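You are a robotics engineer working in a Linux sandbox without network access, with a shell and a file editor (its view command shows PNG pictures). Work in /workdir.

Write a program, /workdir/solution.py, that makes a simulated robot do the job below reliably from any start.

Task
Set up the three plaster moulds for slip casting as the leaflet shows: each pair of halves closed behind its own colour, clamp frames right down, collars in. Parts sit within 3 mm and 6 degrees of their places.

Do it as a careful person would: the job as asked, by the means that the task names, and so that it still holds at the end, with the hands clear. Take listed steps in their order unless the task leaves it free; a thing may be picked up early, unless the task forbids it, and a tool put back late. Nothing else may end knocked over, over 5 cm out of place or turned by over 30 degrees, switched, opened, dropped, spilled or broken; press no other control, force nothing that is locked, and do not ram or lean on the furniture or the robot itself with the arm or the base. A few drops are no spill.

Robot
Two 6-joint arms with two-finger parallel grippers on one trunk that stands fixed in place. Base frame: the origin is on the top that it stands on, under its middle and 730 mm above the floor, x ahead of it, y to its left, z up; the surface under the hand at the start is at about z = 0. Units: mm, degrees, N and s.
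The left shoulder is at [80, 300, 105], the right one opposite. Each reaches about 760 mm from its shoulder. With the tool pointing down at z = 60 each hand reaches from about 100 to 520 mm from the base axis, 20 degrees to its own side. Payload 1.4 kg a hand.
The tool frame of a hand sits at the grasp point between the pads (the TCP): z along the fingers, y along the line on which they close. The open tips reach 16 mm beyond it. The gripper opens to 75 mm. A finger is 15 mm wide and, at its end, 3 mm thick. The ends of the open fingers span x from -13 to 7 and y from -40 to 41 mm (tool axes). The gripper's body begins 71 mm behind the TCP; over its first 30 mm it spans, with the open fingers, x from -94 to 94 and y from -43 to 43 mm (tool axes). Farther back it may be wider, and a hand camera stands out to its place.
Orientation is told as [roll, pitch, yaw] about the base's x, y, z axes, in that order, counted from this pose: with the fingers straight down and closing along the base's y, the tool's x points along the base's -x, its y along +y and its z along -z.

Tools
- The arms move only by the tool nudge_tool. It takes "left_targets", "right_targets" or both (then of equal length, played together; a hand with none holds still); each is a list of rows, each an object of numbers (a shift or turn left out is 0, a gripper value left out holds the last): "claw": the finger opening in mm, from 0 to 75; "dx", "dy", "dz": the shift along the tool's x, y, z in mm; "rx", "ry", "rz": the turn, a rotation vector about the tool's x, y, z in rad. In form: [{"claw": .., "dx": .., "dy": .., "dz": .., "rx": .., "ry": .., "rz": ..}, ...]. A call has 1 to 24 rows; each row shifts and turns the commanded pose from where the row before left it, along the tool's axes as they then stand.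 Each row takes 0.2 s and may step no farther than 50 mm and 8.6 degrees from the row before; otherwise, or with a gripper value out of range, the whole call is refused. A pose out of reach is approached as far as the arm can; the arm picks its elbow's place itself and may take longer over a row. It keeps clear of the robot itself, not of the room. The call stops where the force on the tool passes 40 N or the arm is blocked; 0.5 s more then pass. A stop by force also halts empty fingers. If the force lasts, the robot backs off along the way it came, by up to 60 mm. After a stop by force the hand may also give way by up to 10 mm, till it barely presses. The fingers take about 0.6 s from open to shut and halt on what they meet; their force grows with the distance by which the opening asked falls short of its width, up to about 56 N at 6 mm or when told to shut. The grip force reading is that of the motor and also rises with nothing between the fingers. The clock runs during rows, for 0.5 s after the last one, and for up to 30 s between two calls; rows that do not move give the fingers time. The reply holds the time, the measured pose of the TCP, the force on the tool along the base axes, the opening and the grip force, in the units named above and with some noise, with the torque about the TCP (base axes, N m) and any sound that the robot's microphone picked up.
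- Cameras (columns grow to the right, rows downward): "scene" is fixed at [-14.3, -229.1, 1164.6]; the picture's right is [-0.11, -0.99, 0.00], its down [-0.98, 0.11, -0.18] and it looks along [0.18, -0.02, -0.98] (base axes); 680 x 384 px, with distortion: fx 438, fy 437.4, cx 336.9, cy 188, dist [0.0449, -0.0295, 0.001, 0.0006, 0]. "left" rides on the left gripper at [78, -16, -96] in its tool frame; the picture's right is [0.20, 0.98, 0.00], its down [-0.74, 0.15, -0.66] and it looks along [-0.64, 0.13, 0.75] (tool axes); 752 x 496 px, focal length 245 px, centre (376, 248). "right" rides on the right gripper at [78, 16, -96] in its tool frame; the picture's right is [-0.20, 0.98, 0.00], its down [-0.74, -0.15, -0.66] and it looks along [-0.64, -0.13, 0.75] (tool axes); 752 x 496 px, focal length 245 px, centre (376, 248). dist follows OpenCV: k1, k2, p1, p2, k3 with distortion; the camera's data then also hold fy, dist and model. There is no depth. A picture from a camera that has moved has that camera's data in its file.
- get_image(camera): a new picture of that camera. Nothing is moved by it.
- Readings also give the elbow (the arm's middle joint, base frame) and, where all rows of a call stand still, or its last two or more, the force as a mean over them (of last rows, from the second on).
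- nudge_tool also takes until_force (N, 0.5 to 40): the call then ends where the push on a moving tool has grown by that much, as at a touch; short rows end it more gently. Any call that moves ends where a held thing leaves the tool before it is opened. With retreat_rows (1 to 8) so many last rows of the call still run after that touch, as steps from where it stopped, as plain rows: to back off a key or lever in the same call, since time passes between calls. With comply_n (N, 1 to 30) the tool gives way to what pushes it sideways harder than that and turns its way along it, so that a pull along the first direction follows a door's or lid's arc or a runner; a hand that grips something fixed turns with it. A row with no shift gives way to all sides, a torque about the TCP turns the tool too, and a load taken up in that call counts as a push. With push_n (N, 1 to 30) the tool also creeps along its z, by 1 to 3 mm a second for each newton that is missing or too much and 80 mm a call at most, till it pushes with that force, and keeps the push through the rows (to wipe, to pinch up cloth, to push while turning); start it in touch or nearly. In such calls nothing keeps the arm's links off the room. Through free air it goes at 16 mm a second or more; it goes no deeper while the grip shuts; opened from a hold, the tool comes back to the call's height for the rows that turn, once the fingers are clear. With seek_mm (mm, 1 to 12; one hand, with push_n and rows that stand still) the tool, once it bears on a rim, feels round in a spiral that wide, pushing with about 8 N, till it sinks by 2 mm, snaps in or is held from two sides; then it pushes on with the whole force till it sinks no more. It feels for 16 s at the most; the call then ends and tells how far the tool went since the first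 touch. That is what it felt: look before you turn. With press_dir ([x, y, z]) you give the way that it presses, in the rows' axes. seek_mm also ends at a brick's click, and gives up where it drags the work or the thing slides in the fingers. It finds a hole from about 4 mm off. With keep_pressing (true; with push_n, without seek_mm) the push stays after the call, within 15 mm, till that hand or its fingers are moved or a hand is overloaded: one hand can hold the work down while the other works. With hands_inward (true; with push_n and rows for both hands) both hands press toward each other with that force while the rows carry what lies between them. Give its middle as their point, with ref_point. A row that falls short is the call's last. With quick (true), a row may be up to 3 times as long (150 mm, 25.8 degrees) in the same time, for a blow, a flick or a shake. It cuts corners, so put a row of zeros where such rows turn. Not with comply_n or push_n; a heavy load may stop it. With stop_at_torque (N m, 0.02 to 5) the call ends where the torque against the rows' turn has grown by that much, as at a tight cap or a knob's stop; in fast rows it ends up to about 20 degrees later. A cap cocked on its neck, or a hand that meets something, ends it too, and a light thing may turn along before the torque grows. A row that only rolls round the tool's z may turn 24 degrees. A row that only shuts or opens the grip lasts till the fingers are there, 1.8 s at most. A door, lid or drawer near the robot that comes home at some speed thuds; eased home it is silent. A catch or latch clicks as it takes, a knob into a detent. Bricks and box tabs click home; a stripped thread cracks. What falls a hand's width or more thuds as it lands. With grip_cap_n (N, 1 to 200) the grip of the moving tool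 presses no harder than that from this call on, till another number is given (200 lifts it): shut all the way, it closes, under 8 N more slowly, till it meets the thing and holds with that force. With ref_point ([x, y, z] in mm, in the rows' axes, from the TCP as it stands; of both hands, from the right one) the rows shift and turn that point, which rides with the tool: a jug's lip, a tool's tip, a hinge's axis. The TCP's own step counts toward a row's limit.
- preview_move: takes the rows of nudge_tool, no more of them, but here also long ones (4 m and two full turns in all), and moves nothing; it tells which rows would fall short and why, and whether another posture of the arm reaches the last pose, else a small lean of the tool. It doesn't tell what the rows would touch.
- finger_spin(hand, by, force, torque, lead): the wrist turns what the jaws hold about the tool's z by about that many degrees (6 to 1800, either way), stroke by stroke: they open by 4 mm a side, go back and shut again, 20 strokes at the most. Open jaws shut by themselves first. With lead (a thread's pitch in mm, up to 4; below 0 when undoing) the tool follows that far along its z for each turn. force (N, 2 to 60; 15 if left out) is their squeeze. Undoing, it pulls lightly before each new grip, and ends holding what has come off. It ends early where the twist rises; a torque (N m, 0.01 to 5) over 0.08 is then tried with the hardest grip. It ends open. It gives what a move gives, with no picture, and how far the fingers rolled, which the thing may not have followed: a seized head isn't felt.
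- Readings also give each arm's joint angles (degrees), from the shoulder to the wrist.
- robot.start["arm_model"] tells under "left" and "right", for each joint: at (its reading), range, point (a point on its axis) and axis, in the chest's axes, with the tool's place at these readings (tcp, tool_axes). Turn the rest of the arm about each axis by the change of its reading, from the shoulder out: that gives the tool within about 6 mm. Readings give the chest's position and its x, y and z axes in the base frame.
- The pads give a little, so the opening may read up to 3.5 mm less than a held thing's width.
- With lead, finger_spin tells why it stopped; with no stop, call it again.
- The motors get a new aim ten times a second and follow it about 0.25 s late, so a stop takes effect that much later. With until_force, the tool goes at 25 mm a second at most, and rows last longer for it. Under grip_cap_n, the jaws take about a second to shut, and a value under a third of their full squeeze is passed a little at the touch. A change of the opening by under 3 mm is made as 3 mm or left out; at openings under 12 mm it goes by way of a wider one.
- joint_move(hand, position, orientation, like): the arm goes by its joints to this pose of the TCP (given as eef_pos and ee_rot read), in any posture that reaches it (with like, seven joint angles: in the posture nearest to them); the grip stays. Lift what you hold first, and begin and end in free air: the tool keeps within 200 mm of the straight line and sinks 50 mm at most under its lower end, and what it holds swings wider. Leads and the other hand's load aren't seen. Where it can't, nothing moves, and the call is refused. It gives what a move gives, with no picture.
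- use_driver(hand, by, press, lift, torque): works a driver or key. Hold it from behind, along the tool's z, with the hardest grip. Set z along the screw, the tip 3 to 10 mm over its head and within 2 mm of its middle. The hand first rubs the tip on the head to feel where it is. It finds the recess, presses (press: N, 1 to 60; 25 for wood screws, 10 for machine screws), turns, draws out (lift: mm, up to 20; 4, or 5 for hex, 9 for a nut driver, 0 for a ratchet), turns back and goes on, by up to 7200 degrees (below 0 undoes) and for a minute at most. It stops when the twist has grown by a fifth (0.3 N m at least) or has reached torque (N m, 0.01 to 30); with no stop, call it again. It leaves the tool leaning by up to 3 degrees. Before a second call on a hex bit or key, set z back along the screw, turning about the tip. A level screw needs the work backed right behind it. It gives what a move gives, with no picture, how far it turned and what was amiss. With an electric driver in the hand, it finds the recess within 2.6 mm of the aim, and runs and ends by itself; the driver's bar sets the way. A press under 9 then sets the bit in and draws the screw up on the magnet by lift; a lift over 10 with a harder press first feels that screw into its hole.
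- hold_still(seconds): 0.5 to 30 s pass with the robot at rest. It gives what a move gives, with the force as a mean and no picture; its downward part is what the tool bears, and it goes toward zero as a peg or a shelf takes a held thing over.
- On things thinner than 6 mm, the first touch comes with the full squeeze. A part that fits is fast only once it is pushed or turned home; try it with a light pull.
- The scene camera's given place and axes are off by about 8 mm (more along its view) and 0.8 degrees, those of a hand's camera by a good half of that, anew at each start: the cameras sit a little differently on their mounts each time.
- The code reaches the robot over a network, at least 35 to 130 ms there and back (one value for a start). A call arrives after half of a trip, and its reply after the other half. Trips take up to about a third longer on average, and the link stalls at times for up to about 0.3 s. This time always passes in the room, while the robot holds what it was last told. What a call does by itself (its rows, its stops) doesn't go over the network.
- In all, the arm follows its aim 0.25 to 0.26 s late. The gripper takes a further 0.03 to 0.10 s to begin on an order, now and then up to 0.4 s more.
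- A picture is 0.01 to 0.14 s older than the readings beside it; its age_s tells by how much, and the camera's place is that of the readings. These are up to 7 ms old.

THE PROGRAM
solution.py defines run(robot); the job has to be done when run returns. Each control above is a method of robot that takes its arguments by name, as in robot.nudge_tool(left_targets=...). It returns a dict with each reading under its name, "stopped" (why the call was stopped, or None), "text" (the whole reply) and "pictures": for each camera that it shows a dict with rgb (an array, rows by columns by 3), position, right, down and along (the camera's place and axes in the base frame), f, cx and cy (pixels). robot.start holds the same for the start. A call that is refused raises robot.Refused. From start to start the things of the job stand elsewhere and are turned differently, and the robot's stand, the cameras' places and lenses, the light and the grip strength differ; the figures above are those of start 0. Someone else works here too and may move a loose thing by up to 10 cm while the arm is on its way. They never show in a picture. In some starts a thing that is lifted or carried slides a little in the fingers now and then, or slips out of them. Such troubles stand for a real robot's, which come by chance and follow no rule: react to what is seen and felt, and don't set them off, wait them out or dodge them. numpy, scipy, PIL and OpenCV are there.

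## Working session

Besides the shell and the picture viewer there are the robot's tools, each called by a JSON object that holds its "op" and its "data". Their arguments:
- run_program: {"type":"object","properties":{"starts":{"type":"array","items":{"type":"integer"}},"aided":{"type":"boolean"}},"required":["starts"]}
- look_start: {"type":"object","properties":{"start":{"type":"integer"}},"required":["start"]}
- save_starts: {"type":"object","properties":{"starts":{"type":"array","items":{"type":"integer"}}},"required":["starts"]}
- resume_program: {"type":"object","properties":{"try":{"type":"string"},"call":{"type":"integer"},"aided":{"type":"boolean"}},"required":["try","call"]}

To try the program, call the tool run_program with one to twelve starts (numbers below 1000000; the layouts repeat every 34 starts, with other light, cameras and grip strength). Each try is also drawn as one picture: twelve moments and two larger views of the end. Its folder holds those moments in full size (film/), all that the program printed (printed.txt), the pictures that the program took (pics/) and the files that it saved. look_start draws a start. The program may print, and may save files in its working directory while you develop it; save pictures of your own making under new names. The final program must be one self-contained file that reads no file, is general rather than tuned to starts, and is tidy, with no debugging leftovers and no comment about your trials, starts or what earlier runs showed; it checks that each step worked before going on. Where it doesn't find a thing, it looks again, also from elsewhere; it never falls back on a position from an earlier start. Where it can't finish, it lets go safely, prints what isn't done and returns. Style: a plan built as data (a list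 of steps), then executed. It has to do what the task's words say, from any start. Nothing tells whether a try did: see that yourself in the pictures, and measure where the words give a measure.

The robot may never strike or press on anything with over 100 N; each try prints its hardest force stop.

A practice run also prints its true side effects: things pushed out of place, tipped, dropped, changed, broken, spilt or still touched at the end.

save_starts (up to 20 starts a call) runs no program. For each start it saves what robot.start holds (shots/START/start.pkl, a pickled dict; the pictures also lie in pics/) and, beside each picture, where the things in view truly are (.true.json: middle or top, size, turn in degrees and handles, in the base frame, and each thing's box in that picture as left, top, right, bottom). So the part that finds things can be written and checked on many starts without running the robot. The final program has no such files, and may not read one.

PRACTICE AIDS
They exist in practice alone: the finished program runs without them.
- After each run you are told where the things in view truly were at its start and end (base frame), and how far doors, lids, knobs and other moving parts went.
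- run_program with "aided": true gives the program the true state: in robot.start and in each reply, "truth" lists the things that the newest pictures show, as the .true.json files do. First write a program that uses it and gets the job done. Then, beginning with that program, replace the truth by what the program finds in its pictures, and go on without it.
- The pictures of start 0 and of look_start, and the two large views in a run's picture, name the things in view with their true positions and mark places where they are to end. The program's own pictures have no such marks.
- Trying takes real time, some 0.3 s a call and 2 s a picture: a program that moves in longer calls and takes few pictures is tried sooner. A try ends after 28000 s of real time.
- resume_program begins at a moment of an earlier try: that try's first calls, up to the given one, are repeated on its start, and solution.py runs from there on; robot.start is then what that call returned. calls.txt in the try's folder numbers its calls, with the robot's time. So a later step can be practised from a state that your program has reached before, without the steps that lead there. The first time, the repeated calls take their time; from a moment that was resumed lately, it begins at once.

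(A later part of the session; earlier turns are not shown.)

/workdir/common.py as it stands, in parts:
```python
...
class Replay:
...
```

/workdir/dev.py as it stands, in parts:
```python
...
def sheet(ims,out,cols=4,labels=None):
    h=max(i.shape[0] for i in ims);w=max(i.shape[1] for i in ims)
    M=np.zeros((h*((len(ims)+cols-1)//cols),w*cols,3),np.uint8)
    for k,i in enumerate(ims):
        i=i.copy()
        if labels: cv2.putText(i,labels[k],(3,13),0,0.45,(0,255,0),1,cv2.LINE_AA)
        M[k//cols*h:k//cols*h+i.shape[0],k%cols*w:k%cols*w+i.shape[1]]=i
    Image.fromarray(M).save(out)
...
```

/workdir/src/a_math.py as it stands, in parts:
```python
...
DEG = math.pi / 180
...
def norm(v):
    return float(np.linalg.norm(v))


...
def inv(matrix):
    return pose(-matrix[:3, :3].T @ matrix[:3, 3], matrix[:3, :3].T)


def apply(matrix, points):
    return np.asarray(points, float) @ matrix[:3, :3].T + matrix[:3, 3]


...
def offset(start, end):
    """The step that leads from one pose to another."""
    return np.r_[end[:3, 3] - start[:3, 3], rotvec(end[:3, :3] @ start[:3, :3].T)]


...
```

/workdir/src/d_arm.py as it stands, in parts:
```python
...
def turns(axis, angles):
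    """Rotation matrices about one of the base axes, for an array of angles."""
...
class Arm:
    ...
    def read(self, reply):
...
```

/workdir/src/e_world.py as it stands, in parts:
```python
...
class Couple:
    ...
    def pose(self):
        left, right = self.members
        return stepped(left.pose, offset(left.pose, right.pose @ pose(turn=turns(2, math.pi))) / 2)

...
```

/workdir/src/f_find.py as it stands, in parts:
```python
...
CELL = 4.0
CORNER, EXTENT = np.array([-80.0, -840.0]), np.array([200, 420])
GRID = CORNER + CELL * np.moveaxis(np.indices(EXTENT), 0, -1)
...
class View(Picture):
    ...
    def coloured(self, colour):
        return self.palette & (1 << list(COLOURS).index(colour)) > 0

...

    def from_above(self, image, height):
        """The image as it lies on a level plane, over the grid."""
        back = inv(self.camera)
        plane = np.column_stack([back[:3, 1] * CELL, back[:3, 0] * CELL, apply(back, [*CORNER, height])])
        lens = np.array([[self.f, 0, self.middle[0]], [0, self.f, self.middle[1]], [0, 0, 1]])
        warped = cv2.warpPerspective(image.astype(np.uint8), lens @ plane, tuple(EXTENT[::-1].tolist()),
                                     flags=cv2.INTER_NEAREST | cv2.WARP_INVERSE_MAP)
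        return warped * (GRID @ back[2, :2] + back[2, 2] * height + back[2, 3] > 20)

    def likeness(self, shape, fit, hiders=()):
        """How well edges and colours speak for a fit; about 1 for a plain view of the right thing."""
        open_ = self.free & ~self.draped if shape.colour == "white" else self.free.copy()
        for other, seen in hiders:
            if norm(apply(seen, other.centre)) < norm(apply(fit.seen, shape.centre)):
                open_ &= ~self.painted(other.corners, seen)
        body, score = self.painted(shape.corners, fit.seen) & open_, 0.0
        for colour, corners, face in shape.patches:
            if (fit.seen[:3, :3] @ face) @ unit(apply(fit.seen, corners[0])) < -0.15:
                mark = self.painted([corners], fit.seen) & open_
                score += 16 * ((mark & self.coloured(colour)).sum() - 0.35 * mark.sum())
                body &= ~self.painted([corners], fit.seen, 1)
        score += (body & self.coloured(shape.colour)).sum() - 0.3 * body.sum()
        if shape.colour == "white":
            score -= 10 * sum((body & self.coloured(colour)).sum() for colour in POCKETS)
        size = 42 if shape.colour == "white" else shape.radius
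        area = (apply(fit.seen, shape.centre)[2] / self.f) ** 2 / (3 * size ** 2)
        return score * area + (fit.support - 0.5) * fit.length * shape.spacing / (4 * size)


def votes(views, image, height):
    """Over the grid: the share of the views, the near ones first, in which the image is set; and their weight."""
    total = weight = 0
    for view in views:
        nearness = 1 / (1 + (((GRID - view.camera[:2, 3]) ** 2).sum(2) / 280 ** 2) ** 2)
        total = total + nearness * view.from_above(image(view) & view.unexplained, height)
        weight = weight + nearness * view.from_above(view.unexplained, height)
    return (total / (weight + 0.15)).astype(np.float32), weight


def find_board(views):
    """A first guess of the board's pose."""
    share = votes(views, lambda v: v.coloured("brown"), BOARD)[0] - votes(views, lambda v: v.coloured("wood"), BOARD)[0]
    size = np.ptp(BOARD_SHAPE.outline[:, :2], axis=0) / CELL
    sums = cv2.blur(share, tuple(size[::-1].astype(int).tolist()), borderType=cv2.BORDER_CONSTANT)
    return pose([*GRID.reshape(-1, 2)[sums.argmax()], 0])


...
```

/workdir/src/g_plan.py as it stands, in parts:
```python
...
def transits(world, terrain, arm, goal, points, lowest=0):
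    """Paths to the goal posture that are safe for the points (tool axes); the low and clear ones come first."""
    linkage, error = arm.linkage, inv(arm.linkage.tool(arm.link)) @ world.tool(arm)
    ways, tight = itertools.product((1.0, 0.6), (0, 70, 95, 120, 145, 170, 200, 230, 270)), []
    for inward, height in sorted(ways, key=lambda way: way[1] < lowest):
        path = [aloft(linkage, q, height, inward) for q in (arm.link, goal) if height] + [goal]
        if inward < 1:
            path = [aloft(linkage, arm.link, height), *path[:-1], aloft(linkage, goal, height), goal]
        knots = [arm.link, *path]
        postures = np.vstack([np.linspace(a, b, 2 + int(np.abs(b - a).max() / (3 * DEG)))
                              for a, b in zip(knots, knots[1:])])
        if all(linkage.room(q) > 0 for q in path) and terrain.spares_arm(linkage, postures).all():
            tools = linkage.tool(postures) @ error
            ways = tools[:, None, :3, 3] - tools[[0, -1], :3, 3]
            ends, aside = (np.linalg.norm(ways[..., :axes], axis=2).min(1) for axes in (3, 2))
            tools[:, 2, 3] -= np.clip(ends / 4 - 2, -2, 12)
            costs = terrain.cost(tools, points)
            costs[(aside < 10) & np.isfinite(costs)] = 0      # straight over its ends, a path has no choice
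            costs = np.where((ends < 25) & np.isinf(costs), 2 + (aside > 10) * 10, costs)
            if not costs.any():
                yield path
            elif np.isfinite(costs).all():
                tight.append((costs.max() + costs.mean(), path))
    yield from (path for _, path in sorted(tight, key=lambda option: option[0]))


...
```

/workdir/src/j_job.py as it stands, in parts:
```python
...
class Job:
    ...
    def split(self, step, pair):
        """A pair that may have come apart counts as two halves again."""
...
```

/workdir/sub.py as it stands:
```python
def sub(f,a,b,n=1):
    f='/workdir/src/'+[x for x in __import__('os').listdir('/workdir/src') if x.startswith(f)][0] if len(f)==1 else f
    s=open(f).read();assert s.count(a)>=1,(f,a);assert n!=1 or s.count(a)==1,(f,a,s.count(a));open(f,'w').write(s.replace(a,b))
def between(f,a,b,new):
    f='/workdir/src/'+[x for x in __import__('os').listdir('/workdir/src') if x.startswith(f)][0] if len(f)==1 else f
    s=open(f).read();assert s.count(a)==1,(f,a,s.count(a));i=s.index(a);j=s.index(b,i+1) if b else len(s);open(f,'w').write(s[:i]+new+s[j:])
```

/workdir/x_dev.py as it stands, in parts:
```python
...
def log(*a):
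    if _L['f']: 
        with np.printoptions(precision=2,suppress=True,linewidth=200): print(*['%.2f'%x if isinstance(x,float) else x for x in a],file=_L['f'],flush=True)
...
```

View /workdir/v/a.png

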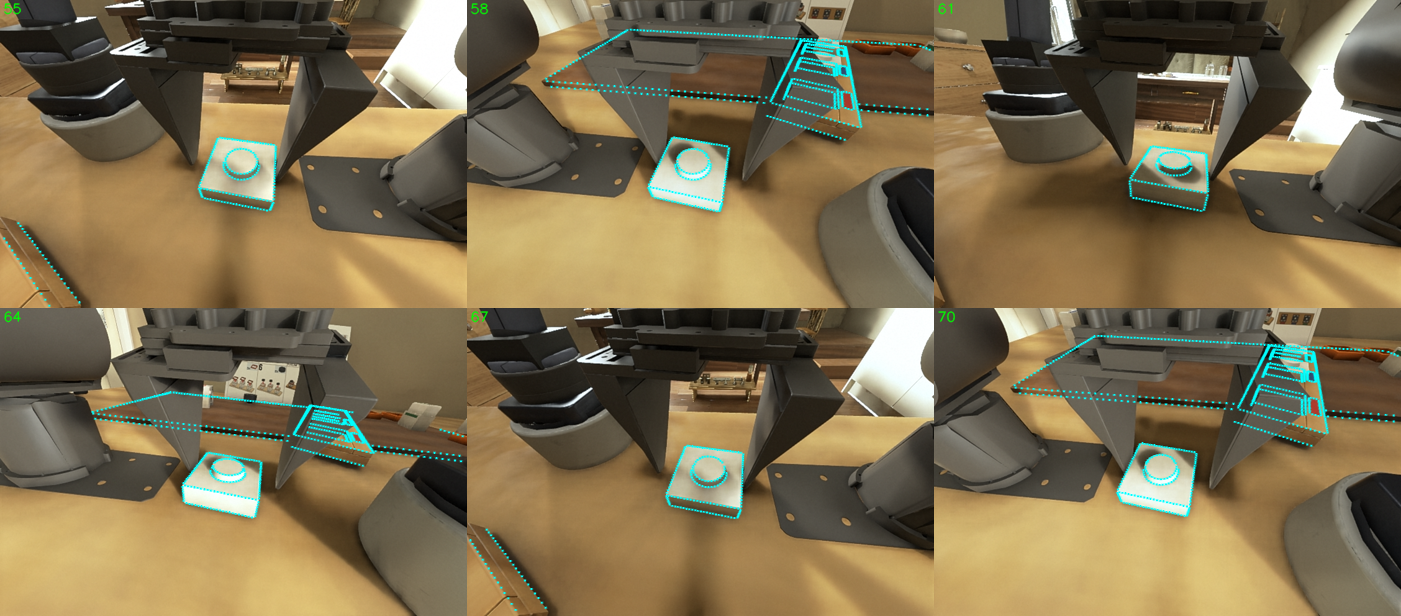

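```bash
cd /workdir; export OMP_NUM_THREADS=1; sed -n 1,26p runs/023_start248/log.txt | cut -c1-250; sed -n 218,303p runs/023_start248/log.txt | cut -c1-150 | grep -v "^  drive"; ls runs | grep -E "start(10|44|78|112|146|180|214)$"; grep -n "LEAFLET\|^FOOT\|^FLOOR\|^SHOULDER\|^HEIGHTS" src/*.py
```

```text
  drive l 7 t2.3 F [ 2 -1  1] w75.0 behind [ 0.6 -0.5  0.4  0.7 -0.6  0.9] h [ 1 -1  1  1 -1  1] 
  drive r 7 t2.3 F [2 1 1] w75.0 behind [-0.  -0.1  0.2 -0.3  0.5 -0.3] h [-1 -1  1 -1  1 -1] 
  drive l 12 t5.5 F [1 0 1] w75.0 behind [-0.1 -0.7  0.8  0.7 -0.6  0.2] h [ 1 -1  1  1 -1  1] 
  drive r 12 t5.5 F [1 1 2] w75.0 behind [ 0.3 -1.   1.3  0.   0.8  0.9] h [ 1 -1  1  1  1  1] 
  drive l 22 t10.8 F [2 1 1] w75.0 behind [ 0.4 -0.5  0.8  0.4 -0.1  0.6] h [ 1 -1  1  1 -1  1] 
  drive r 22 t10.8 F [0 2 1] w75.0 behind [ 0.8 -0.9  1.1  0.7  0.3 -0.2] h [ 1 -1  1  1  1 -1] 
  drive l 9 t13.4 F [0 1 1] w75.0 behind [ 0.6 -0.2  0.7 -0.5  0.4  0.4] h [ 1 -1  1 -1  1  1] 
  drive r 9 t13.4 F [0 0 0] w75.0 behind [-0.5 -0.3  0.3  0.2 -0.5 -0.1] h [-1 -1  1  1 -1 -1] 
  drive l 9 t16.0 F [-2 -1 -3] w75.0 behind [-0.   0.8 -0.8 -0.5  0.1  0.4] h [-1  1 -1 -1  1  1] 
  drive r 9 t16.0 F [-2 -1 -2] w75.0 behind [-0.5  0.6 -0.2 -0.1 -0.5  0.3] h [-1  1 -1 -1 -1  1] 
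  drive l 17 t20.2 F [2 2 3] w75.0 behind [ 0.  -1.   1.2  0.4 -0.6  0.4] h [ 1 -1  1  1 -1  1] 
  drive r 17 t20.2 F [2 1 1] w75.0 behind [-0.1 -0.4  0.5  0.3 -0.3 -0.9] h [-1 -1  1  1 -1 -1] 
  drive l 10 t22.9 F [-2  2 -2] w75.0 behind [ 0.4  0.4 -0.4 -0.3 -0.2 -0.4] h [-1  1 -1 -1 -1 -1] 
  drive r 10 t22.9 F [ 1 -2  1] w75.0 behind [-0.1 -0.7  0.7  0.3  0.2 -0.8] h [-1 -1  1  1  1 -1] 
  drive l 17 t27.1 F [ 2 -1  2] w75.0 behind [-0.3 -0.5 -0.2  0.4  0.3 -0.9] h [-1 -1  1  1  1 -1] 
  drive r 17 t27.1 F [-2  0 -2] w75.0 behind [-0.   0.4 -0.2 -0.5  0.3  0.5] h [ 1  1 -1 -1 -1  1] 
  drive l 9 t29.7 F [0 1 2] w75.0 behind [0.4 0.4 0.4 0.5 0.6 0.4] h [-1 -1  1  1  1 -1] 
  drive r 9 t29.7 F [ 0 -1  2] w75.0 behind [-0.1  0.2  0.4  0.4  0.6  0.3] h [-1 -1  1  1  1  1] 
  drive l 9 t32.2 F [ 1  1 -2] w75.0 behind [-0.3  0.5 -1.   0.4  0.3  0.4] h [-1  1 -1  1  1  1] 
  drive r 9 t32.2 F [-1 -1 -1] w75.0 behind [ 0.5  0.3 -0.7 -0.2  0.5 -0.3] h [ 1  1 -1  1  1  1] 
  drive l 22 t37.4 F [-2  1 -2] w75.0 behind [ 0.3  0.5 -0.2 -0.5 -0.1 -1.3] h [ 1  1 -1 -1 -1 -1] 
  drive r 22 t37.4 F [ 0  0 -1] w75.0 behind [ 0.4 -0.2 -0.8 -0.4  0.1  0.5] h [ 1 -1 -1 -1  1 -1] 
  drive l 13 t40.8 F [-2 -1 -2] w75.0 behind [ 0.   1.3 -1.1 -0.7  0.5  2.3] h [ 1  1 -1 -1  1  1] 
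  drive r 13 t40.8 F [-3  1 -2] w75.0 behind [ 0.1  0.4 -0.8 -0.2 -0.3  0.5] h [-1  1 -1 -1 -1  1] 
== SCENE missing ['blue half']
== risk left [161. -88.  45.] [-0.  0. -1.] 0
travel left [array([167., -95., 120.]), array([251., 491., 205.]), array([251., 491., 205.])]
travel right [array([ 247., -494.,  202.]), array([  60., -530.,  160.]), array([  60., -530.,  160.])]
look 60 
travel right [array([  56., -526.,  155.]), array([  94., -589.,  168.]), array([  94., -589.,  168.])]
look 61 board:77 red:91
travel right [array([  94., -589.,  165.]), array([ 251., -491.,  205.]), array([ 251., -491.,  205.])]
travel left [array([249., 489., 202.]), array([  18., -163.,  185.]), array([  18., -163.,  185.])]
look 62 bed:85 board:91 foot:75 foot:65
travel left [array([  19., -163.,  187.]), array([251., 491., 205.]), array([251., 491., 205.])]
travel right [array([ 251., -492.,  204.]), array([ 96., -53., 168.]), array([ 96., -53., 168.])]
look 63 bed:91 board:97 foot:61 red:86
travel right [array([ 99., -56., 167.]), array([  73., -110.,  168.]), array([  73., -110.,  168.])]
look 64 bed:92 board:89 foot:66 blue:91 foot:64 frame:87 red:83
travel right [array([  74., -110.,  169.]), array([ 60., 110., 160.]), array([ 60., 110., 160.])]
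look 65 board:86 red:91
travel right [array([ 59., 108., 156.]), array([ 251., -491.,  205.]), array([ 251., -491.,  205.])]
travel left [array([247., 492., 199.]), array([143., 129., 168.]), array([143., 129., 168.])]
look 66 bed:94 board:94 red:95 foot:78 foot:78 foot:78
travel left [array([142., 129., 167.]), array([251., 491., 205.]), array([251., 491., 205.])]
travel right [array([ 248., -494.,  203.]), array([101., 164., 185.]), array([101., 164., 185.])]
look 67 bed:96 red:84
travel right [array([100., 167., 189.]), array([ 251., -491.,  205.]), array([ 251., -491.,  205.])]
travel left [array([250., 491., 202.]), array([ 24., 549., 163.]), array([ 24., 549., 163.])]
look 68 board:93
travel left [array([ 23., 547., 161.]), array([ 31., 548., 168.]), array([ 31., 548., 168.])]
look 69 
travel left [array([ 32., 548., 166.]), array([251., 491., 205.]), array([251., 491., 205.])]
travel right [array([ 247., -494.,  206.]), array([ 175., -499.,  160.]), array([ 175., -499.,  160.])]
look 70 
travel right [array([ 174., -501.,  161.]), array([ 174., -568.,  168.]), array([ 174., -568.,  168.])]
look 71 board:80 red:85 frame:92 blue:90
travel right [array([ 175., -567.,  200.]), array([ 248., -336.,  200.]), array([ 248., -336.,  163.])]
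look 72 bed:84 board:65 frame:84 blue:93 green:95 frame:84 foot:71
travel right [array([ 248., -337.,  160.]), array([ 248., -264.,  163.]), array([ 248., -264.,  163.])]
look 73 board:78 blue:82 green:88 frame:83 red:94 frame:86
look 62 bed:84 board:91 foot:75 foot:65
look 63 bed:91 board:96 foot:61 red:86
look 64 bed:92 board:89 foot:66 blue:91 foot:64 frame:87 red:83
look 65 board:87 red:91
look 66 bed:94 board:96 red:95 foot:78 foot:77 foot:79
look 67 bed:96 red:84
look 68 board:93
look 69 
look 70 
look 71 board:80 red:84 frame:92 blue:90
look 72 bed:86 board:66 frame:84 blue:93 green:95 frame:84 foot:71
look 73 board:78 blue:82 green:88 frame:83 red:94 frame:85 blue:85
look 62 bed:85 board:91 foot:75 foot:65
look 63 bed:91 board:99 foot:61 red:87
look 64 bed:92 board:89 foot:66 blue:91 foot:64 frame:86 red:83
look 65 board:88 red:91
look 66 bed:94 board:96 red:95 foot:79 foot:77 foot:79
look 67 bed:96 red:84
look 68 board:93
look 69 
look 70 
look 71 board:80 red:84 frame:92 blue:90
look 72 bed:86 board:65 frame:85 blue:93 green:95 frame:84 foot:71
look 73 board:78 blue:82 green:88 frame:83 red:94 frame:86 blue:85
== SCENE missing []
travel right [array([ 249., -263.,  163.]), array([ 251., -491.,  205.]), array([ 251., -491.,  205.])]
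== risk right [ 225. -224.   59.] [-0. -0. -1.] 0
== risk left [160. 151.  31.] [ 0.1 -0.1 -1. ] 0
== risk right [ 177. -389.   54.] [-0.1  0.2 -1. ] 0
009_start112
016_start112
017_start112
021_start180
src/b_shapes.py:5:HEIGHTS = {"red": 46, "blue": 70, "green": 58}
src/b_shapes.py:229:FOOT_SHAPE, FRAME_SHAPE, COLLAR_SHAPE, BED_SHAPE = foot_shape(), frame_shape(), collar_shape(), bed_shape()
src/b_shapes.py:232:BOARD_SHAPE, LEAFLET_SHAPE = board_shape(), leaflet_shape()
src/f_find.py:230:    middle = ys[np.convolve(white, np.ones(int(np.ptp(LEAFLET_SHAPE.outline[:, 1]) / CELL)), "same").argmax()]
src/f_find.py:231:    guess = Guess(LEAFLET_SHAPE, board @ pose((175, middle, 0)), spread((12, 10, 3), (0.3, 3, 1)))
src/f_find.py:232:    for view in clearest(views, apply(guess.pose, LEAFLET_SHAPE.centre), 60)[:8]:
src/f_find.py:316:        self.leaflet = world.add(LEAFLET_SHAPE, find_leaflet(views, self.board.pose), spread(1, 0.1))
```

```bash
cd /workdir; cat src/b_shapes.py; cat src/x_dev.py 2>/dev/null || cat x_dev.py
```

```text
# ---------------------------------------------------------------- shapes

HEIGHTS = {"red": 46, "blue": 70, "green": 58}
PITCH = 105
POCKETS = {"red": -PITCH, "blue": 0, "green": PITCH}
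BOARD, FLOOR, FOOT, SHOULDER, SPIGOT = 9, 12, 17.8, 22.6, 9.1


def box(x, y, z):
    return np.array(list(itertools.product(x, y, z)), float)


def drum(levels, sides=12):
    """Corners of a round body, given as (radius, height) pairs."""
    turns = np.arange(sides) * 2 * math.pi / sides
    return np.array([(r * math.cos(t), r * math.sin(t), z) for r, z in levels for t in turns])


def hull(corners):
    """The planes (outward normal, offset) of a convex body."""
    return np.unique(np.round(ConvexHull(corners).equations, 4) + 0.0, axis=0)


class Shape:
    """A rigid thing: convex solids that hide and collide, and points along the edges that show."""

    def __init__(self, name, colour=None, sides=1, spacing=2.5):
        self.name, self.colour, self.spacing, self.parts = name, colour, spacing, [self]
        self.ups, self.tumbles = [Z], []      # the axes that may point up: as it is laid down, and after a fall
        self.twins = np.array([pose(turn=rot(Z * 2 * math.pi * i / sides)) for i in range(sides)])
        self.corners, self.planes, self.rows, self.patches, self.barrels = [], [], [], [], []

    def solid(self, corners):
        self.corners.append(np.asarray(corners, float))
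        self.planes.append(hull(corners))

    def line(self, a, b, face, other, weight=1.0):
        """An edge between two faces with the given outward normals."""
        a, b = np.asarray(a, float), np.asarray(b, float)
        count = max(2, round(norm(b - a) / self.spacing))
        for t in (np.arange(count) + 0.8) / (count + 0.6):
            self.rows.append(np.r_[a + t * (b - a), unit(b - a), unit(face), unit(other), weight])

    def loop(self, corners, face, others=None, weight=1.0):
        for i, a in enumerate(corners):
            self.line(a, corners[(i + 1) % len(corners)], face, face if others is None else others[i], weight)

    def square(self, x, y, z, face, outward=1, weight=1.0):
        """A level rectangle whose edges lead on to upright faces."""
        corners = [(x[0], y[0], z), (x[1], y[0], z), (x[1], y[1], z), (x[0], y[1], z)]
        self.loop(corners, face, [outward * n for n in (-Y, X, Y, -X)], weight)

    def arc(self, radius, z, face, wall, span=(0, 2 * math.pi), weight=1.0):
        """A level arc; its wall's normal is given as (outward, upward)."""
        count = max(4, round(radius * (span[1] - span[0]) / self.spacing))
        for t in span[0] + (np.arange(count) + 0.5) / count * (span[1] - span[0]):
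            out = np.array([math.cos(t), math.sin(t), 0])
            self.rows.append(np.r_[radius * out + z * Z, np.cross(Z, out), face,
                                   unit(wall[0] * out + wall[1] * Z), weight])

    def patch(self, colour, centre, u, v):
        """A rectangle of one colour that faces along u x v."""
        centre, u, v = (np.asarray(a, float) for a in (centre, u, v))
        face = unit(np.cross(u, v))
        corners = np.array([centre - u - v, centre + u - v, centre + u + v, centre - u + v])
        self.patches.append((colour, corners, face))
        self.loop(corners, face, weight=2.5)

    def finish(self, rounded=0.0):
        """Rounded edges show that far inside the sharp ones."""
        rows = np.array(self.rows).reshape(-1, 13)
        self.points, self.tangents, self.faces, self.others = (rows[:, i:i + 3] for i in (0, 3, 6, 9))
        self.points = self.points - rounded * unit(self.faces + self.others)
        self.weights = rows[:, 12]
        self.outline = np.vstack(self.corners)
        self.centre = (self.outline.min(0) + self.outline.max(0)) / 2
        self.radius = float(np.linalg.norm(self.outline - self.centre, axis=1).max())
        return self

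    def up(self, place):
        """The axis that points up once the thing has come to rest from a pose."""
        axes = np.vstack(np.array(self.ups + self.tumbles) @ self.twins[:, :3, :3])
        return axes[(axes @ place[2, :3]).argmax()]


def half_shape(colour):
    """Origin under the middle of the parting face; x points out of that face."""
    s = Shape(f"{colour} half", "white", 1)
    height = HEIGHTS[colour]
    step, bevel, top, neck = height - SHOULDER, height - 3.5, 23.1, 10.5
    s.solid(box((-28, 0), (-28, 28), (0, step)))
    s.solid(np.vstack([box((-25, 0), (-25, 25), (step, bevel)), box((-top, 0), (-top, top), (height,))]))
    for half, z, face, hollow in ((28, 0, -Z, 15), (28, step, Z, None), (top, height, Z, neck)):
        s.line((-half, -half, z), (-half, half, z), face, -X)
        for side in (-1, 1):
            s.line((-half, side * half, z), (0, side * half, z), face, side * Y)
            if hollow:
                s.line((0, side * hollow, z), (0, side * half, z), face, X)
    s.line((-25, -25, bevel), (-25, 25, bevel), Z, -X, weight=-1)
    for side in (-1, 1):
        s.line((-25, side * 25, bevel), (0, side * 25, bevel), Z, side * Y, weight=-1)
        for half, z in ((28, (0, step)), (25, (step, bevel))):
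            s.line((-half, side * half, z[0]), (-half, side * half, z[1]), -X, side * Y)
            s.line((0, side * half, z[0]), (0, side * half, z[1]), X, side * Y)
        s.line((0, side * neck, height - 16), (0, side * neck, height), X, -side * Y)
    s.arc(neck, height, Z, (-1, 0), (math.pi / 2, 3 * math.pi / 2))
    s.patch(colour, (-18.2, 0, height), 3.1 * X, 17.9 * Y)
    s.patch(colour, (-28, 0, step - 5.6), 3.2 * Z, 22 * Y)
    s.ups, s.tumbles = [Z, X, -X], [Y, -Y, -Z]
    return s.finish()


def pair_shape(colour):
    """Two halves, closed; it has the left one's axes."""
    s, half, mirror = Shape(f"{colour} pair", "white"), HALF_SHAPES[colour], np.diag([-1.0, -1.0, 1.0])
    for corners in half.corners:
        s.solid(np.vstack([corners, corners @ mirror]))
    for turn in (np.eye(3), mirror):
        s.rows += [np.r_[(row[:12].reshape(4, 3) @ turn).ravel(), row[12]] for row in half.rows if row[0] < 0]
        s.patches += [(colour, corners @ turn, face @ turn) for _, corners, face in half.patches]
    s.parts = [half, half]
    return s.finish()


def foot_shape():
    s = Shape("foot", "white", 4)
    s.solid(box((-28, 28), (-28, 28), (0, FOOT)))
    s.solid(drum([(15, FOOT), (13, 23)]))
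    s.square((-28, 28), (-28, 28), FOOT, Z)
    s.square((-28, 28), (-28, 28), 0, -Z)
    for x, y in itertools.product((-1, 1), (-1, 1)):
        s.line((28 * x, 28 * y, 0), (28 * x, 28 * y, FOOT), x * X, y * Y)
    s.arc(13, 23, Z, (5, 2))
    s.arc(15, FOOT, Z, (5, 2))
    s.tumbles = [X, -Z]
    return s.finish()


def frame_shape():
    s = Shape("frame", "orange", 4)
    inner = 25.75
    for side in (-1, 1):
        s.solid(box((side * inner, side * 29), (-29, 29), (0, 16)))
        s.solid(box((-29, 29), (side * inner, side * 29), (0, 16)))
    for z, face in ((0, -Z), (16, Z)):
        s.square((-29, 29), (-29, 29), z, face)
        s.square((-inner, inner), (-inner, inner), z, face, -1)
    for x, y in itertools.product((-1, 1), (-1, 1)):
        s.line((29 * x, 29 * y, 0), (29 * x, 29 * y, 16), x * X, y * Y)
    s.tumbles = [X]
    return s.finish(0.5)


def collar_shape():
    s = Shape("collar", "dark", 24)
    s.solid(drum([(21, SPIGOT), (21, 26)], 20))
    s.solid(drum([(9.5, 0), (9.5, SPIGOT)]))
    s.arc(21, 26, Z, (1, 0))
    s.arc(16.8, 26, Z, (-1, 0.6))
    s.arc(21, SPIGOT, -Z, (1, 0))
    s.arc(9.5, 0, -Z, (1, -3))
    s.barrels.append((21, SPIGOT, 26))
    s.ups, s.tumbles = [Z, unit((SPIGOT, 0, 12))], [X, -Z]
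    return s.finish()


def bed_shape():
    """Origin under the middle pocket; x runs from the red pocket to the green one, the marks lie toward -y."""
    s = Shape("bed", "wood", 1, 4.0)
    front, back = -48, 42
    s.solid(box((-160, 160), (front, back), (0, FLOOR)))
    for side, edge in ((-1, front), (1, back)):
        s.solid(box((-160, 160), (side * 29, edge), (FLOOR, 18)))
        s.solid(box((side * 29, side * (PITCH - 29)), (-29, 29), (FLOOR, 18)))
        s.solid(box((side * (PITCH + 29), side * 160), (-29, 29), (FLOOR, 18)))
    s.square((-160, 160), (front, back), 18, Z)
    s.square((-160, 160), (front, back), 0.5, -Z)
    for colour, x in POCKETS.items():
        s.square((x - 29, x + 29), (-29, 29), 18, Z, -1)
        s.square((x - 29, x + 29), (-29, 29), FLOOR, Z, -1, weight=0.3)
        s.patch(colour, (x, -38.5, 18.3), 22 * X, 5.5 * Y)
    return s.finish()


def board_shape():
    s = Shape("board", "brown", 2, 10.0)
    s.solid(box((-165, 165), (-400, 400), (0, BOARD)))
    s.square((-165, 165), (-400, 400), BOARD, Z)
    s.square((-165, 165), (-400, 400), 0, -Z)
    return s.finish()


def leaflet_shape():
    """Origin under the middle of its lower edge; it leans back along x."""
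    s = Shape("leaflet", "white", 1, 10.0)
    corners = np.array([(0, -210, 0), (0, 210, 0), (146, 210, 272), (146, -210, 272)], float)
    s.solid(np.vstack([corners, corners[2:] * (1, 1, 0)]))
    s.loop(corners, unit((-272, 0, 146)))
    return s.finish()


def finger_shape(hand, opening):
    """The fingers' edges that stand out against the scene in the hand's own camera (tool axes)."""
    s = Shape("fingers", spacing=2.0)
    s.corners.append(box((0,), (0,), (0,)))
    lines = [((7.2, 25.2, -54.5), (7.3, 7.55, -12.7)), ((7.3, 7.55, -12.7), (7.3, 2.7, 14.2)),
             ((4, 0.2, 14.8), (-5, -0.4, 14.0)), ((-5, -0.4, 14.0), (-45, 2.0, -30.7))]
    heel = [((-30, 24.9, -62.7), (7.3, 25.1, -62.6)), ((7.3, 25.1, -62.6), (7.2, 25.2, -54.8))]
    for side in (-1, 1):
        for ends in lines + (heel if (side > 0) == (hand == "right") else []):
            s.line(*((x, side * (y + opening / 2), z) for x, y, z in ends), X - Z, X - Z)
    return s.finish()


def gripper_solids(opening):
    """Convex pieces of the fingers and of the gripper's body (tool axes)."""
    sections = [(16, -6, 2.6), (-12.7, -30, 7.6), (-36, -50, 17.5), (-55, -75, 25.3), (-64, -92, 25.3),
                (-80, -92, 25.3)]
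    solids = []
    for side in (-1, 1):
        for pair in zip(sections, sections[1:]):
            solids.append(np.vstack([box((back, 7.4), (side * opening / 2, side * (opening / 2 + thick)), (z,))
                                     for z, back, thick in pair]))
    return solids + [box((-85, 8), (-46, 46), (-106, -70))]


FOOT_SHAPE, FRAME_SHAPE, COLLAR_SHAPE, BED_SHAPE = foot_shape(), frame_shape(), collar_shape(), bed_shape()
HALF_SHAPES = {colour: half_shape(colour) for colour in POCKETS}
PAIR_SHAPES = {colour: pair_shape(colour) for colour in POCKETS}
BOARD_SHAPE, LEAFLET_SHAPE = board_shape(), leaflet_shape()
import pickle as _pk, time as _tm, traceback as _tb
_L=dict(f=None,views=[],n=0,scenes=[],drives=[],cap=globals().get('CAP',1750))
def show(e): return '['+' '.join('%.1f'%v for v in np.asarray(e)*[1,1,1,57.3,57.3,57.3])+']'
def log(*a):
    if _L['f']: 
        with np.printoptions(precision=2,suppress=True,linewidth=200): print(*['%.2f'%x if isinstance(x,float) else x for x in a],file=_L['f'],flush=True)
def log_drive(paths,count,r):
    import re
    t=' | '.join(l for l in r.get('text','').splitlines() if l.strip() and not re.match(r'(left_|right_|clock|chest|left joints|right joints)',l))
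    if r['clock']>_L.get('cap',1e9): raise RuntimeError('clock cap')
    for a in paths:
        log('  drive',a.hand[0],count,'t%.1f'%r['clock'],'F',np.round(a.force).astype(int),'w%.1f'%a.opening,'behind',(a.behind/DEG).round(1),'h',a.heading.astype(int),t[:400] if t!=_L.get('t') else '');_L['t']=t
        _L['drives'].append(dict(hand=a.hand,q=a.q,behind=a.behind,aim=a.aim.copy(),friction=a.friction.copy(),heading=a.heading,text=r.get('text'),clock=r['clock']))
def note_view(v,r=None):
    v.n=_L['n'];_L['n']+=1
    if r and r.get('truth'): _L.setdefault('truth',{})[v.n]=r['truth']
def log_view(v,fits,hiders):
    if not _L['f']: return
    _L['views'].append(dict(n=v.n,hand=v.hand,q=v.q,lash=v.lash,camera=v.camera,mount=v.mount,fits=[(t.shape.name,f.seen,f.support,f.length,inv(v.camera)@t.pose) for t,f in fits.items()],load=[(s.name,T) for s,T in hiders]))
    if v.n>21: log('look',v.n,' '.join('%s:%d'%(t.shape.name.replace(' half','')[:5],100*f.support) for t,f in list(fits.items())[:7]))
def log_scene(job,say=1):
    _L['scenes'].append(dict(n=_L['n'],things=[(t.shape.name,t.pose) for t in job.world.things if not t.absent],H=job.sight.cloth if say else None,errors={k:v.copy() for k,v in job.world.errors.items()}))
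    if say: log('== SCENE missing',[s.name for s in job.sight.missing()])
_run=globals().get('run')
def run(robot):
    _L['f']=open('log.txt','w');t0=_tm.process_time()
    try: _run(robot)
    except Exception: log('== CRASH',_tb.format_exc());print('CRASH')
    finally:
        log('== END cpu',_tm.process_time()-t0);_pk.dump(dict(views=_L['views'],scenes=_L['scenes'],drives=_L['drives'],truth=_L.get('truth'),start={k:v for k,v in robot.start.items() if k!='pictures'}),open('log.pkl','wb'))
```

```bash
cd /workdir; export OMP_NUM_THREADS=1; cat > t_lf.py <<'E'
exec(open('/workdir/common.py').read())
import sys
for r in sorted(glob.glob('runs/02[0-3]_start*')):
    d=pickle.load(open(r+'/log.pkl','rb'));sc=d['scenes'][0]['things'];B,L=sc[0][1],sc[1][1]
    print(r[5:],int(r.split('start')[1])%34,'board',B[:2,3].round(),'leaflet rel',(inv(B)@L)[:3,3].round(),(offset(B,L)[3:]/DEG).round(1))
E
python t_lf.py | sort -k2n; python vw.py 023_start248 73,0,2,4,6,8,10,12,14 full 3
```

```text
020_start136 0 board [ 293. -248.] leaflet rel [194.  14.   0.] [-0.   2.4  0.9]
021_start170 0 board [ 293. -247.] leaflet rel [196.  13.   0.] [0.  1.9 1.1]
023_start238 0 board [ 293. -246.] leaflet rel [192.  11.   0.] [0.  1.6 1. ]
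020_start137 1 board [359.  50.] leaflet rel [176.  -1.  -0.] [-0.   2.   0.2]
023_start239 1 board [359.  50.] leaflet rel [176.  -1.  -1.] [0.1 2.5 0.2]
021_start172 2 board [342. -19.] leaflet rel [183.  12.  -1.] [-0.   2.9 -0.2]
021_start173 3 board [330. 182.] leaflet rel [198. -47.   0.] [-0.   2.7 -0.3]
023_start241 3 board [332. 182.] leaflet rel [199. -47.   1.] [ 0.   1.9 -0.2]
020_start140 4 board [350. 100.] leaflet rel [176.   1.  -1.] [ 0.1  1.9 -0. ]
020_start141 5 board [348.  56.] leaflet rel [177.   2.  -1.] [0.  2.5 0. ]
021_start176 6 board [345.  -0.] leaflet rel [177.  -4.  -0.] [ 0.1  2.8 -0. ]
023_start244 6 board [344.   0.] leaflet rel [178. -10.  -1.] [ 0.2  3.3 -0.3]
021_start177 7 board [354.   3.] leaflet rel [179.  22.  -1.] [0.1 2.5 0.4]
021_start178 8 board [317.  52.] leaflet rel [179.  -1.  -2.] [0.1 2.7 0. ]
023_start246 8 board [318.  52.] leaflet rel [175.  -2.  -0.] [0.2 3.2 0.3]
021_start179 9 board [363.  50.] leaflet rel [178.  -1.  -1.] [ 0.   1.6 -0.2]
021_start180 10 board [350.   1.] leaflet rel [183.  20.  -0.] [ 0.1  2.2 -0.6]
023_start248 10 board [350.  -1.] leaflet rel [175. 168.  -1.] [-0.1  0.1 -0. ]
021_start181 11 board [351.   3.] leaflet rel [179.  -8.  -2.] [ 0.   3.5 -0.2]
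022_start216 12 board [356.  -0.] leaflet rel [176.   1.  -1.] [0.  2.8 0.2]
023_start250 12 board [356.  -0.] leaflet rel [176.   1.  -0.] [0.  2.6 0.1]
020_start149 13 board [360. 147.] leaflet rel [190.   9.  -1.] [0.  3.2 0.1]
020_start150 14 board [ 356. -199.] leaflet rel [176.   0.  -0.] [ 0.2  0.1 -0.1]
023_start252 14 board [ 357. -199.] leaflet rel [176. -20.  -0.] [ 0.1  0.1 -0. ]
022_start219 15 board [346. 201.] leaflet rel [176.  -4.  -1.] [-0.1  2.5  0.1]
022_start220 16 board [363.  97.] leaflet rel [179.  -4.  -1.] [-0.   2.  -0.1]
022_start221 17 board [345. 199.] leaflet rel [174.  -7.  -2.] [-0.1  1.9  0. ]
020_start154 18 board [341. 202.] leaflet rel [175.   1.  -0.] [0.  0.  0.1]
021_start188 18 board [341. 201.] leaflet rel [175.   8.  -0.] [0.  0.  0.1]
023_start256 18 board [342. 202.] leaflet rel [181.   4.   1.] [ 0.   3.8 -0. ]
022_start223 19 board [358.  -2.] leaflet rel [178.  -6.  -1.] [0.1 3.4 0.2]
020_start156 20 board [330. -23.] leaflet rel [200. -39.   1.] [-0.   1.6  0.9]
021_start190 20 board [330. -23.] leaflet rel [175.  72.  -1.] [-0.   0.3 -0.4]
022_start225 21 board [341. 195.] leaflet rel [175.  -0.   0.] [-0.   0.  -0.1]
020_start158 22 board [348. 105.] leaflet rel [191. -15.   1.] [ 0.   1.6 -0.3]
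022_start227 23 board [358.   4.] leaflet rel [177.  -1.  -1.] [0.  2.8 0. ]
022_start228 24 board [348. -99.] leaflet rel [181.  -8.   0.] [-0.   0.4  0.1]
022_start229 25 board [347.  -0.] leaflet rel [183.  -4.   2.] [ 0.1  2.4 -0.2]
020_start162 26 board [339.  89.] leaflet rel [191.   1.   1.] [ 0.1  2.1 -0.3]
021_start196 26 board [340.  89.] leaflet rel [193.   4.  -0.] [-0.  -1.5 -1. ]
020_start163 27 board [353.  99.] leaflet rel [184.  19.  -1.] [0.  1.6 0.5]
020_start164 28 board [345.  45.] leaflet rel [175. -12.   2.] [0.1 3.1 0.4]
023_start266 28 board [346.  44.] leaflet rel [182.   8.  -1.] [-0.   2.8  0.1]
022_start233 29 board [354. 103.] leaflet rel [176. -13.  -0.] [0.1 1.8 0.1]
022_start234 30 board [ 353. -213.] leaflet rel [175.  13.   0.] [ 0.1  0.  -0.1]
022_start235 31 board [359. 104.] leaflet rel [177.  -5.  -1.] [-0.   1.1  0.3]
023_start236 32 board [345.   0.] leaflet rel [177.   4.  -1.] [0.1 2.9 0.1]
023_start237 33 board [345.  96.] leaflet rel [180.   0.  -1.] [-0.   0.1 -0. ]
```

View /workdir/v/a.png

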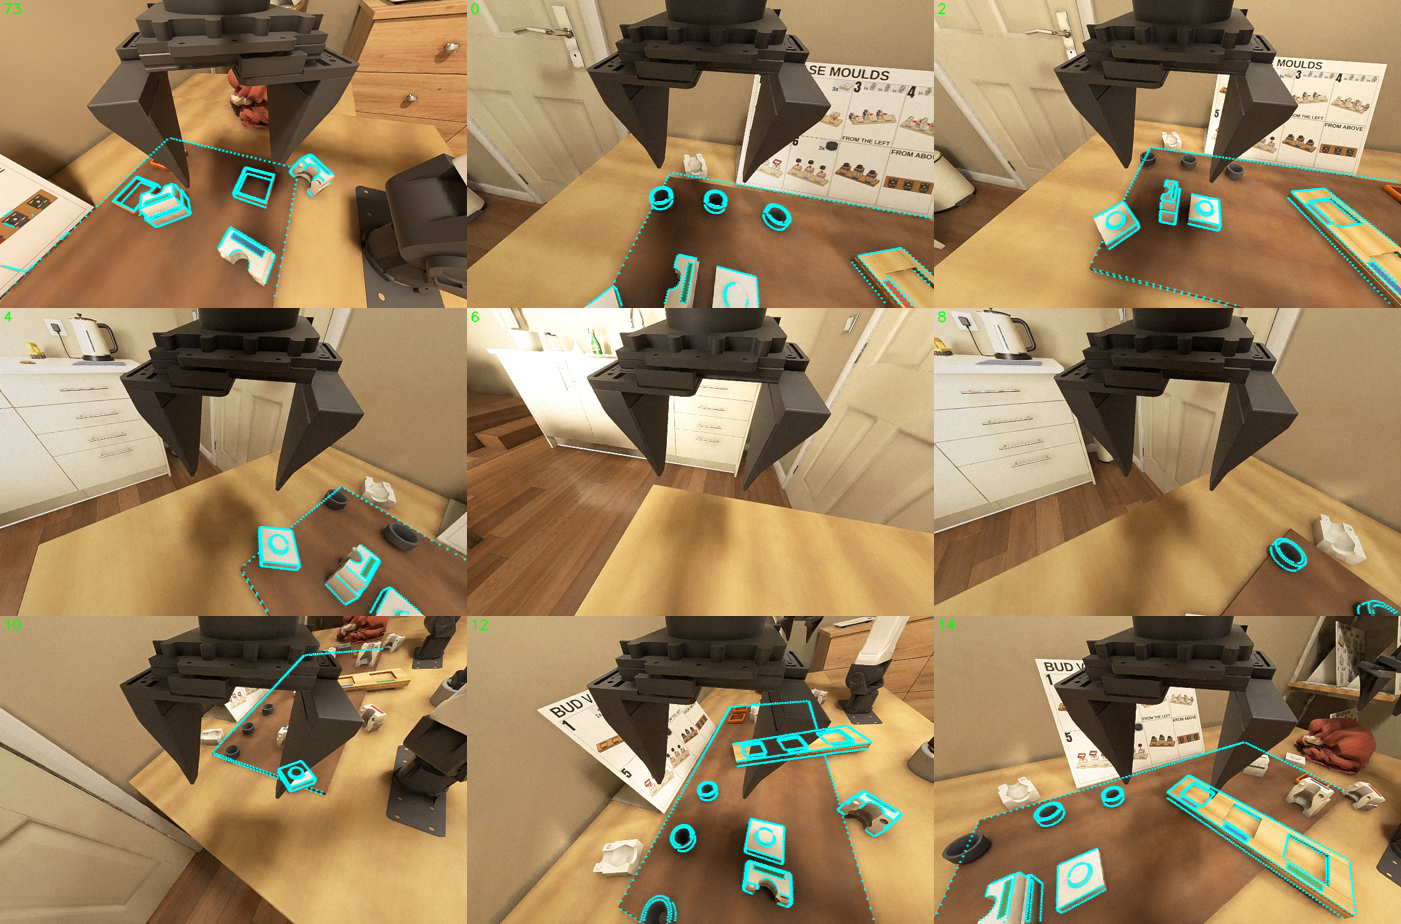

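```bash
cd /workdir; export OMP_NUM_THREADS=1; cat dev.py | head -30; grep -n "votes(\|from_above" src/*.py *.py | grep -v solution | cut -c1-170; python - <<'E'
exec(open('/workdir/sub.py').read())
sub('g','''            ways = tools[:, None, :3, 3] - tools[[0, -1], :3, 3]
            ends, aside = (np.linalg.norm(ways[..., :axes], axis=2).min(1) for axes in (3, 2))''','''            apart = tools[:, None, :3, 3] - tools[[0, -1], :3, 3]
            ends, aside = (np.linalg.norm(apart[..., :axes], axis=2).min(1) for axes in (3, 2))''')
between('f','    def from_above(self','    def likeness','''    def spread_over(self, image, plane):
        """The image as it lies on a plane, over the grid in that plane's axes."""
        back = inv(self.camera) @ plane
        cells = np.column_stack([back[:3, 1] * CELL, back[:3, 0] * CELL, apply(back, [*CORNER, 0])])
        lens = np.array([[self.f, 0, self.middle[0]], [0, self.f, self.middle[1]], [0, 0, 1]])
        warped = cv2.warpPerspective(image.astype(np.uint8), lens @ cells, tuple(EXTENT[::-1].tolist()),
                                     flags=cv2.INTER_NEAREST | cv2.WARP_INVERSE_MAP)
        return warped * (GRID @ back[2, :2] + back[2, 3] > 20)

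''')
between('f','def votes(views','def find_board','''def votes(views, image, height, frame=np.eye(4)):
    """Over the grid: the share of the views, the near ones first, in which the image is set; and their weight."""
    plane, total, weight = frame @ pose(height * Z), 0, 0
    for view in views:
        nearness = 1 / (1 + (((GRID - (inv(plane) @ view.camera)[:2, 3]) ** 2).sum(2) / 280 ** 2) ** 2)
        total = total + nearness * view.spread_over(image(view) & view.unexplained, plane)
        weight = weight + nearness * view.spread_over(view.unexplained, plane)
    return (total / (weight + 0.15)).astype(np.float32), weight


''')
E
cat > t_lf2.py <<'E'
exec(open('/workdir/common.py').read())
import sys
ims=[];names=[]
for r in sys.argv[1:]:
    R=Replay(r);vs=[R.view(n) for n in range(22)];B=R.d['scenes'][0]['things'][0][1]
    F=B@pose((178,0,0),turns(1,-60*DEG))
    sh,w=votes(vs,lambda v:v.coloured('white'),0,F)
    rgb=np.stack([sum(v.spread_over(v.rgb[...,c]*v.free,F).astype(float) for v in vs)/(1e-3+sum(v.spread_over(v.free,F).astype(float) for v in vs)) for c in range(3)],-1)
    im=np.vstack([rgb[10:120,60:360][::-1,::-1],np.repeat(sh[10:120,60:360,None][::-1,::-1]*255,3,2)]).astype(np.uint8)
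    ims.append(cv2.resize(im,None,fx=1.15,fy=1.15));names.append(r)
sheet(ims,'/workdir/v/a.png',4,names)
E
python t_lf2.py 023_start248 021_start180 021_start190 020_start156 023_start252 020_start150 020_start154 022_start225 022_start234 023_start237 023_start241 023_start238 021_start196 022_start228 023_start244 022_start235
```

```text
import glob,json,os,pickle,time
KEEP=1
from PIL import Image
for _f in sorted(glob.glob('/workdir/src/*.py')): exec(compile(open(_f).read(),_f,'exec'))
exec(open('/workdir/x_dev.py').read())
np.set_printoptions(precision=2,suppress=True,linewidth=170)
def loadpic(f):
    d=json.load(open(f[:-4]+'.json'));d['rgb']=np.array(Image.open(f).convert('RGB'));return d
def overlay(pic,items,scale=4,r=None,size=None):
    """items: (shape,seen). returns upright crop"""
    px=np.vstack([pic.edges(s,T)[1] for s,T in items])
    if r=='full': x0,y0,x1,y1=0,0,pic.size[0],pic.size[1]
    else:
        c=(px.min(0)+px.max(0))/2 if len(px) else pic.size/2
        r=r or (int((px.max(0)-px.min(0)).max()/2+10) if len(px) else 100)
        x0,y0=(c-r).astype(int);x1,y1=x0+2*r,y0+2*r
        if size: scale=size/(2*r)
    im=np.array(Image.fromarray(pic.rgb).crop((x0,y0,x1,y1)).resize((round((x1-x0)*scale),round((y1-y0)*scale)),Image.BICUBIC))
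    for p in px: cv2.circle(im,tuple(np.round(((p-(x0,y0)+0.5)*scale-0.5)*4).astype(int).tolist()),4 if scale>1.5 else 2,(0,255,255),-1,cv2.LINE_AA,2)
    return np.ascontiguousarray(im[::-1,::-1])
def sheet(ims,out,cols=4,labels=None):
    h=max(i.shape[0] for i in ims);w=max(i.shape[1] for i in ims)
    M=np.zeros((h*((len(ims)+cols-1)//cols),w*cols,3),np.uint8)
    for k,i in enumerate(ims):
        i=i.copy()
        if labels: cv2.putText(i,labels[k],(3,13),0,0.45,(0,255,0),1,cv2.LINE_AA)
        M[k//cols*h:k//cols*h+i.shape[0],k%cols*w:k%cols*w+i.shape[1]]=i
    Image.fromarray(M).save(out)
def truths(start):
    th={}
src/f_find.py:66:    def from_above(self, image, height):
src/f_find.py:95:def votes(views, image, height):
src/f_find.py:100:        total = total + nearness * view.from_above(image(view) & view.unexplained, height)
src/f_find.py:101:        weight = weight + nearness * view.from_above(view.unexplained, height)
src/f_find.py:107:    share = votes(views, lambda v: v.coloured("brown"), BOARD)[0] - votes(views, lambda v: v.coloured("wood"), BOARD)[0]
src/f_find.py:229:    white = votes(views, lambda v: v.coloured("white"), 40)[0][tuple(cells.clip(0, EXTENT - 1).astype(int).T)]
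src/f_find.py:353:        share = cv2.GaussianBlur(votes(views, lambda v: v.coloured(colour), height)[0], (0, 0), size / CELL)
src/f_find.py:450:            share, weight = votes(views, lambda v: blots[v] > 0, height)
t_dbg.py:12:            share=cv2.GaussianBlur(votes(views,lambda v:v.colours['white'],24)[0],(0,0),3);c=((spot[:2]-CORNER)/CELL).astype(int)
t_y3.py:9:            c=np.array(t['centre']);S.account(views,W.things);share=cv2.GaussianBlur(votes(views,lambda v:v.coloured('white'),24)[0],(0,0),3)
```

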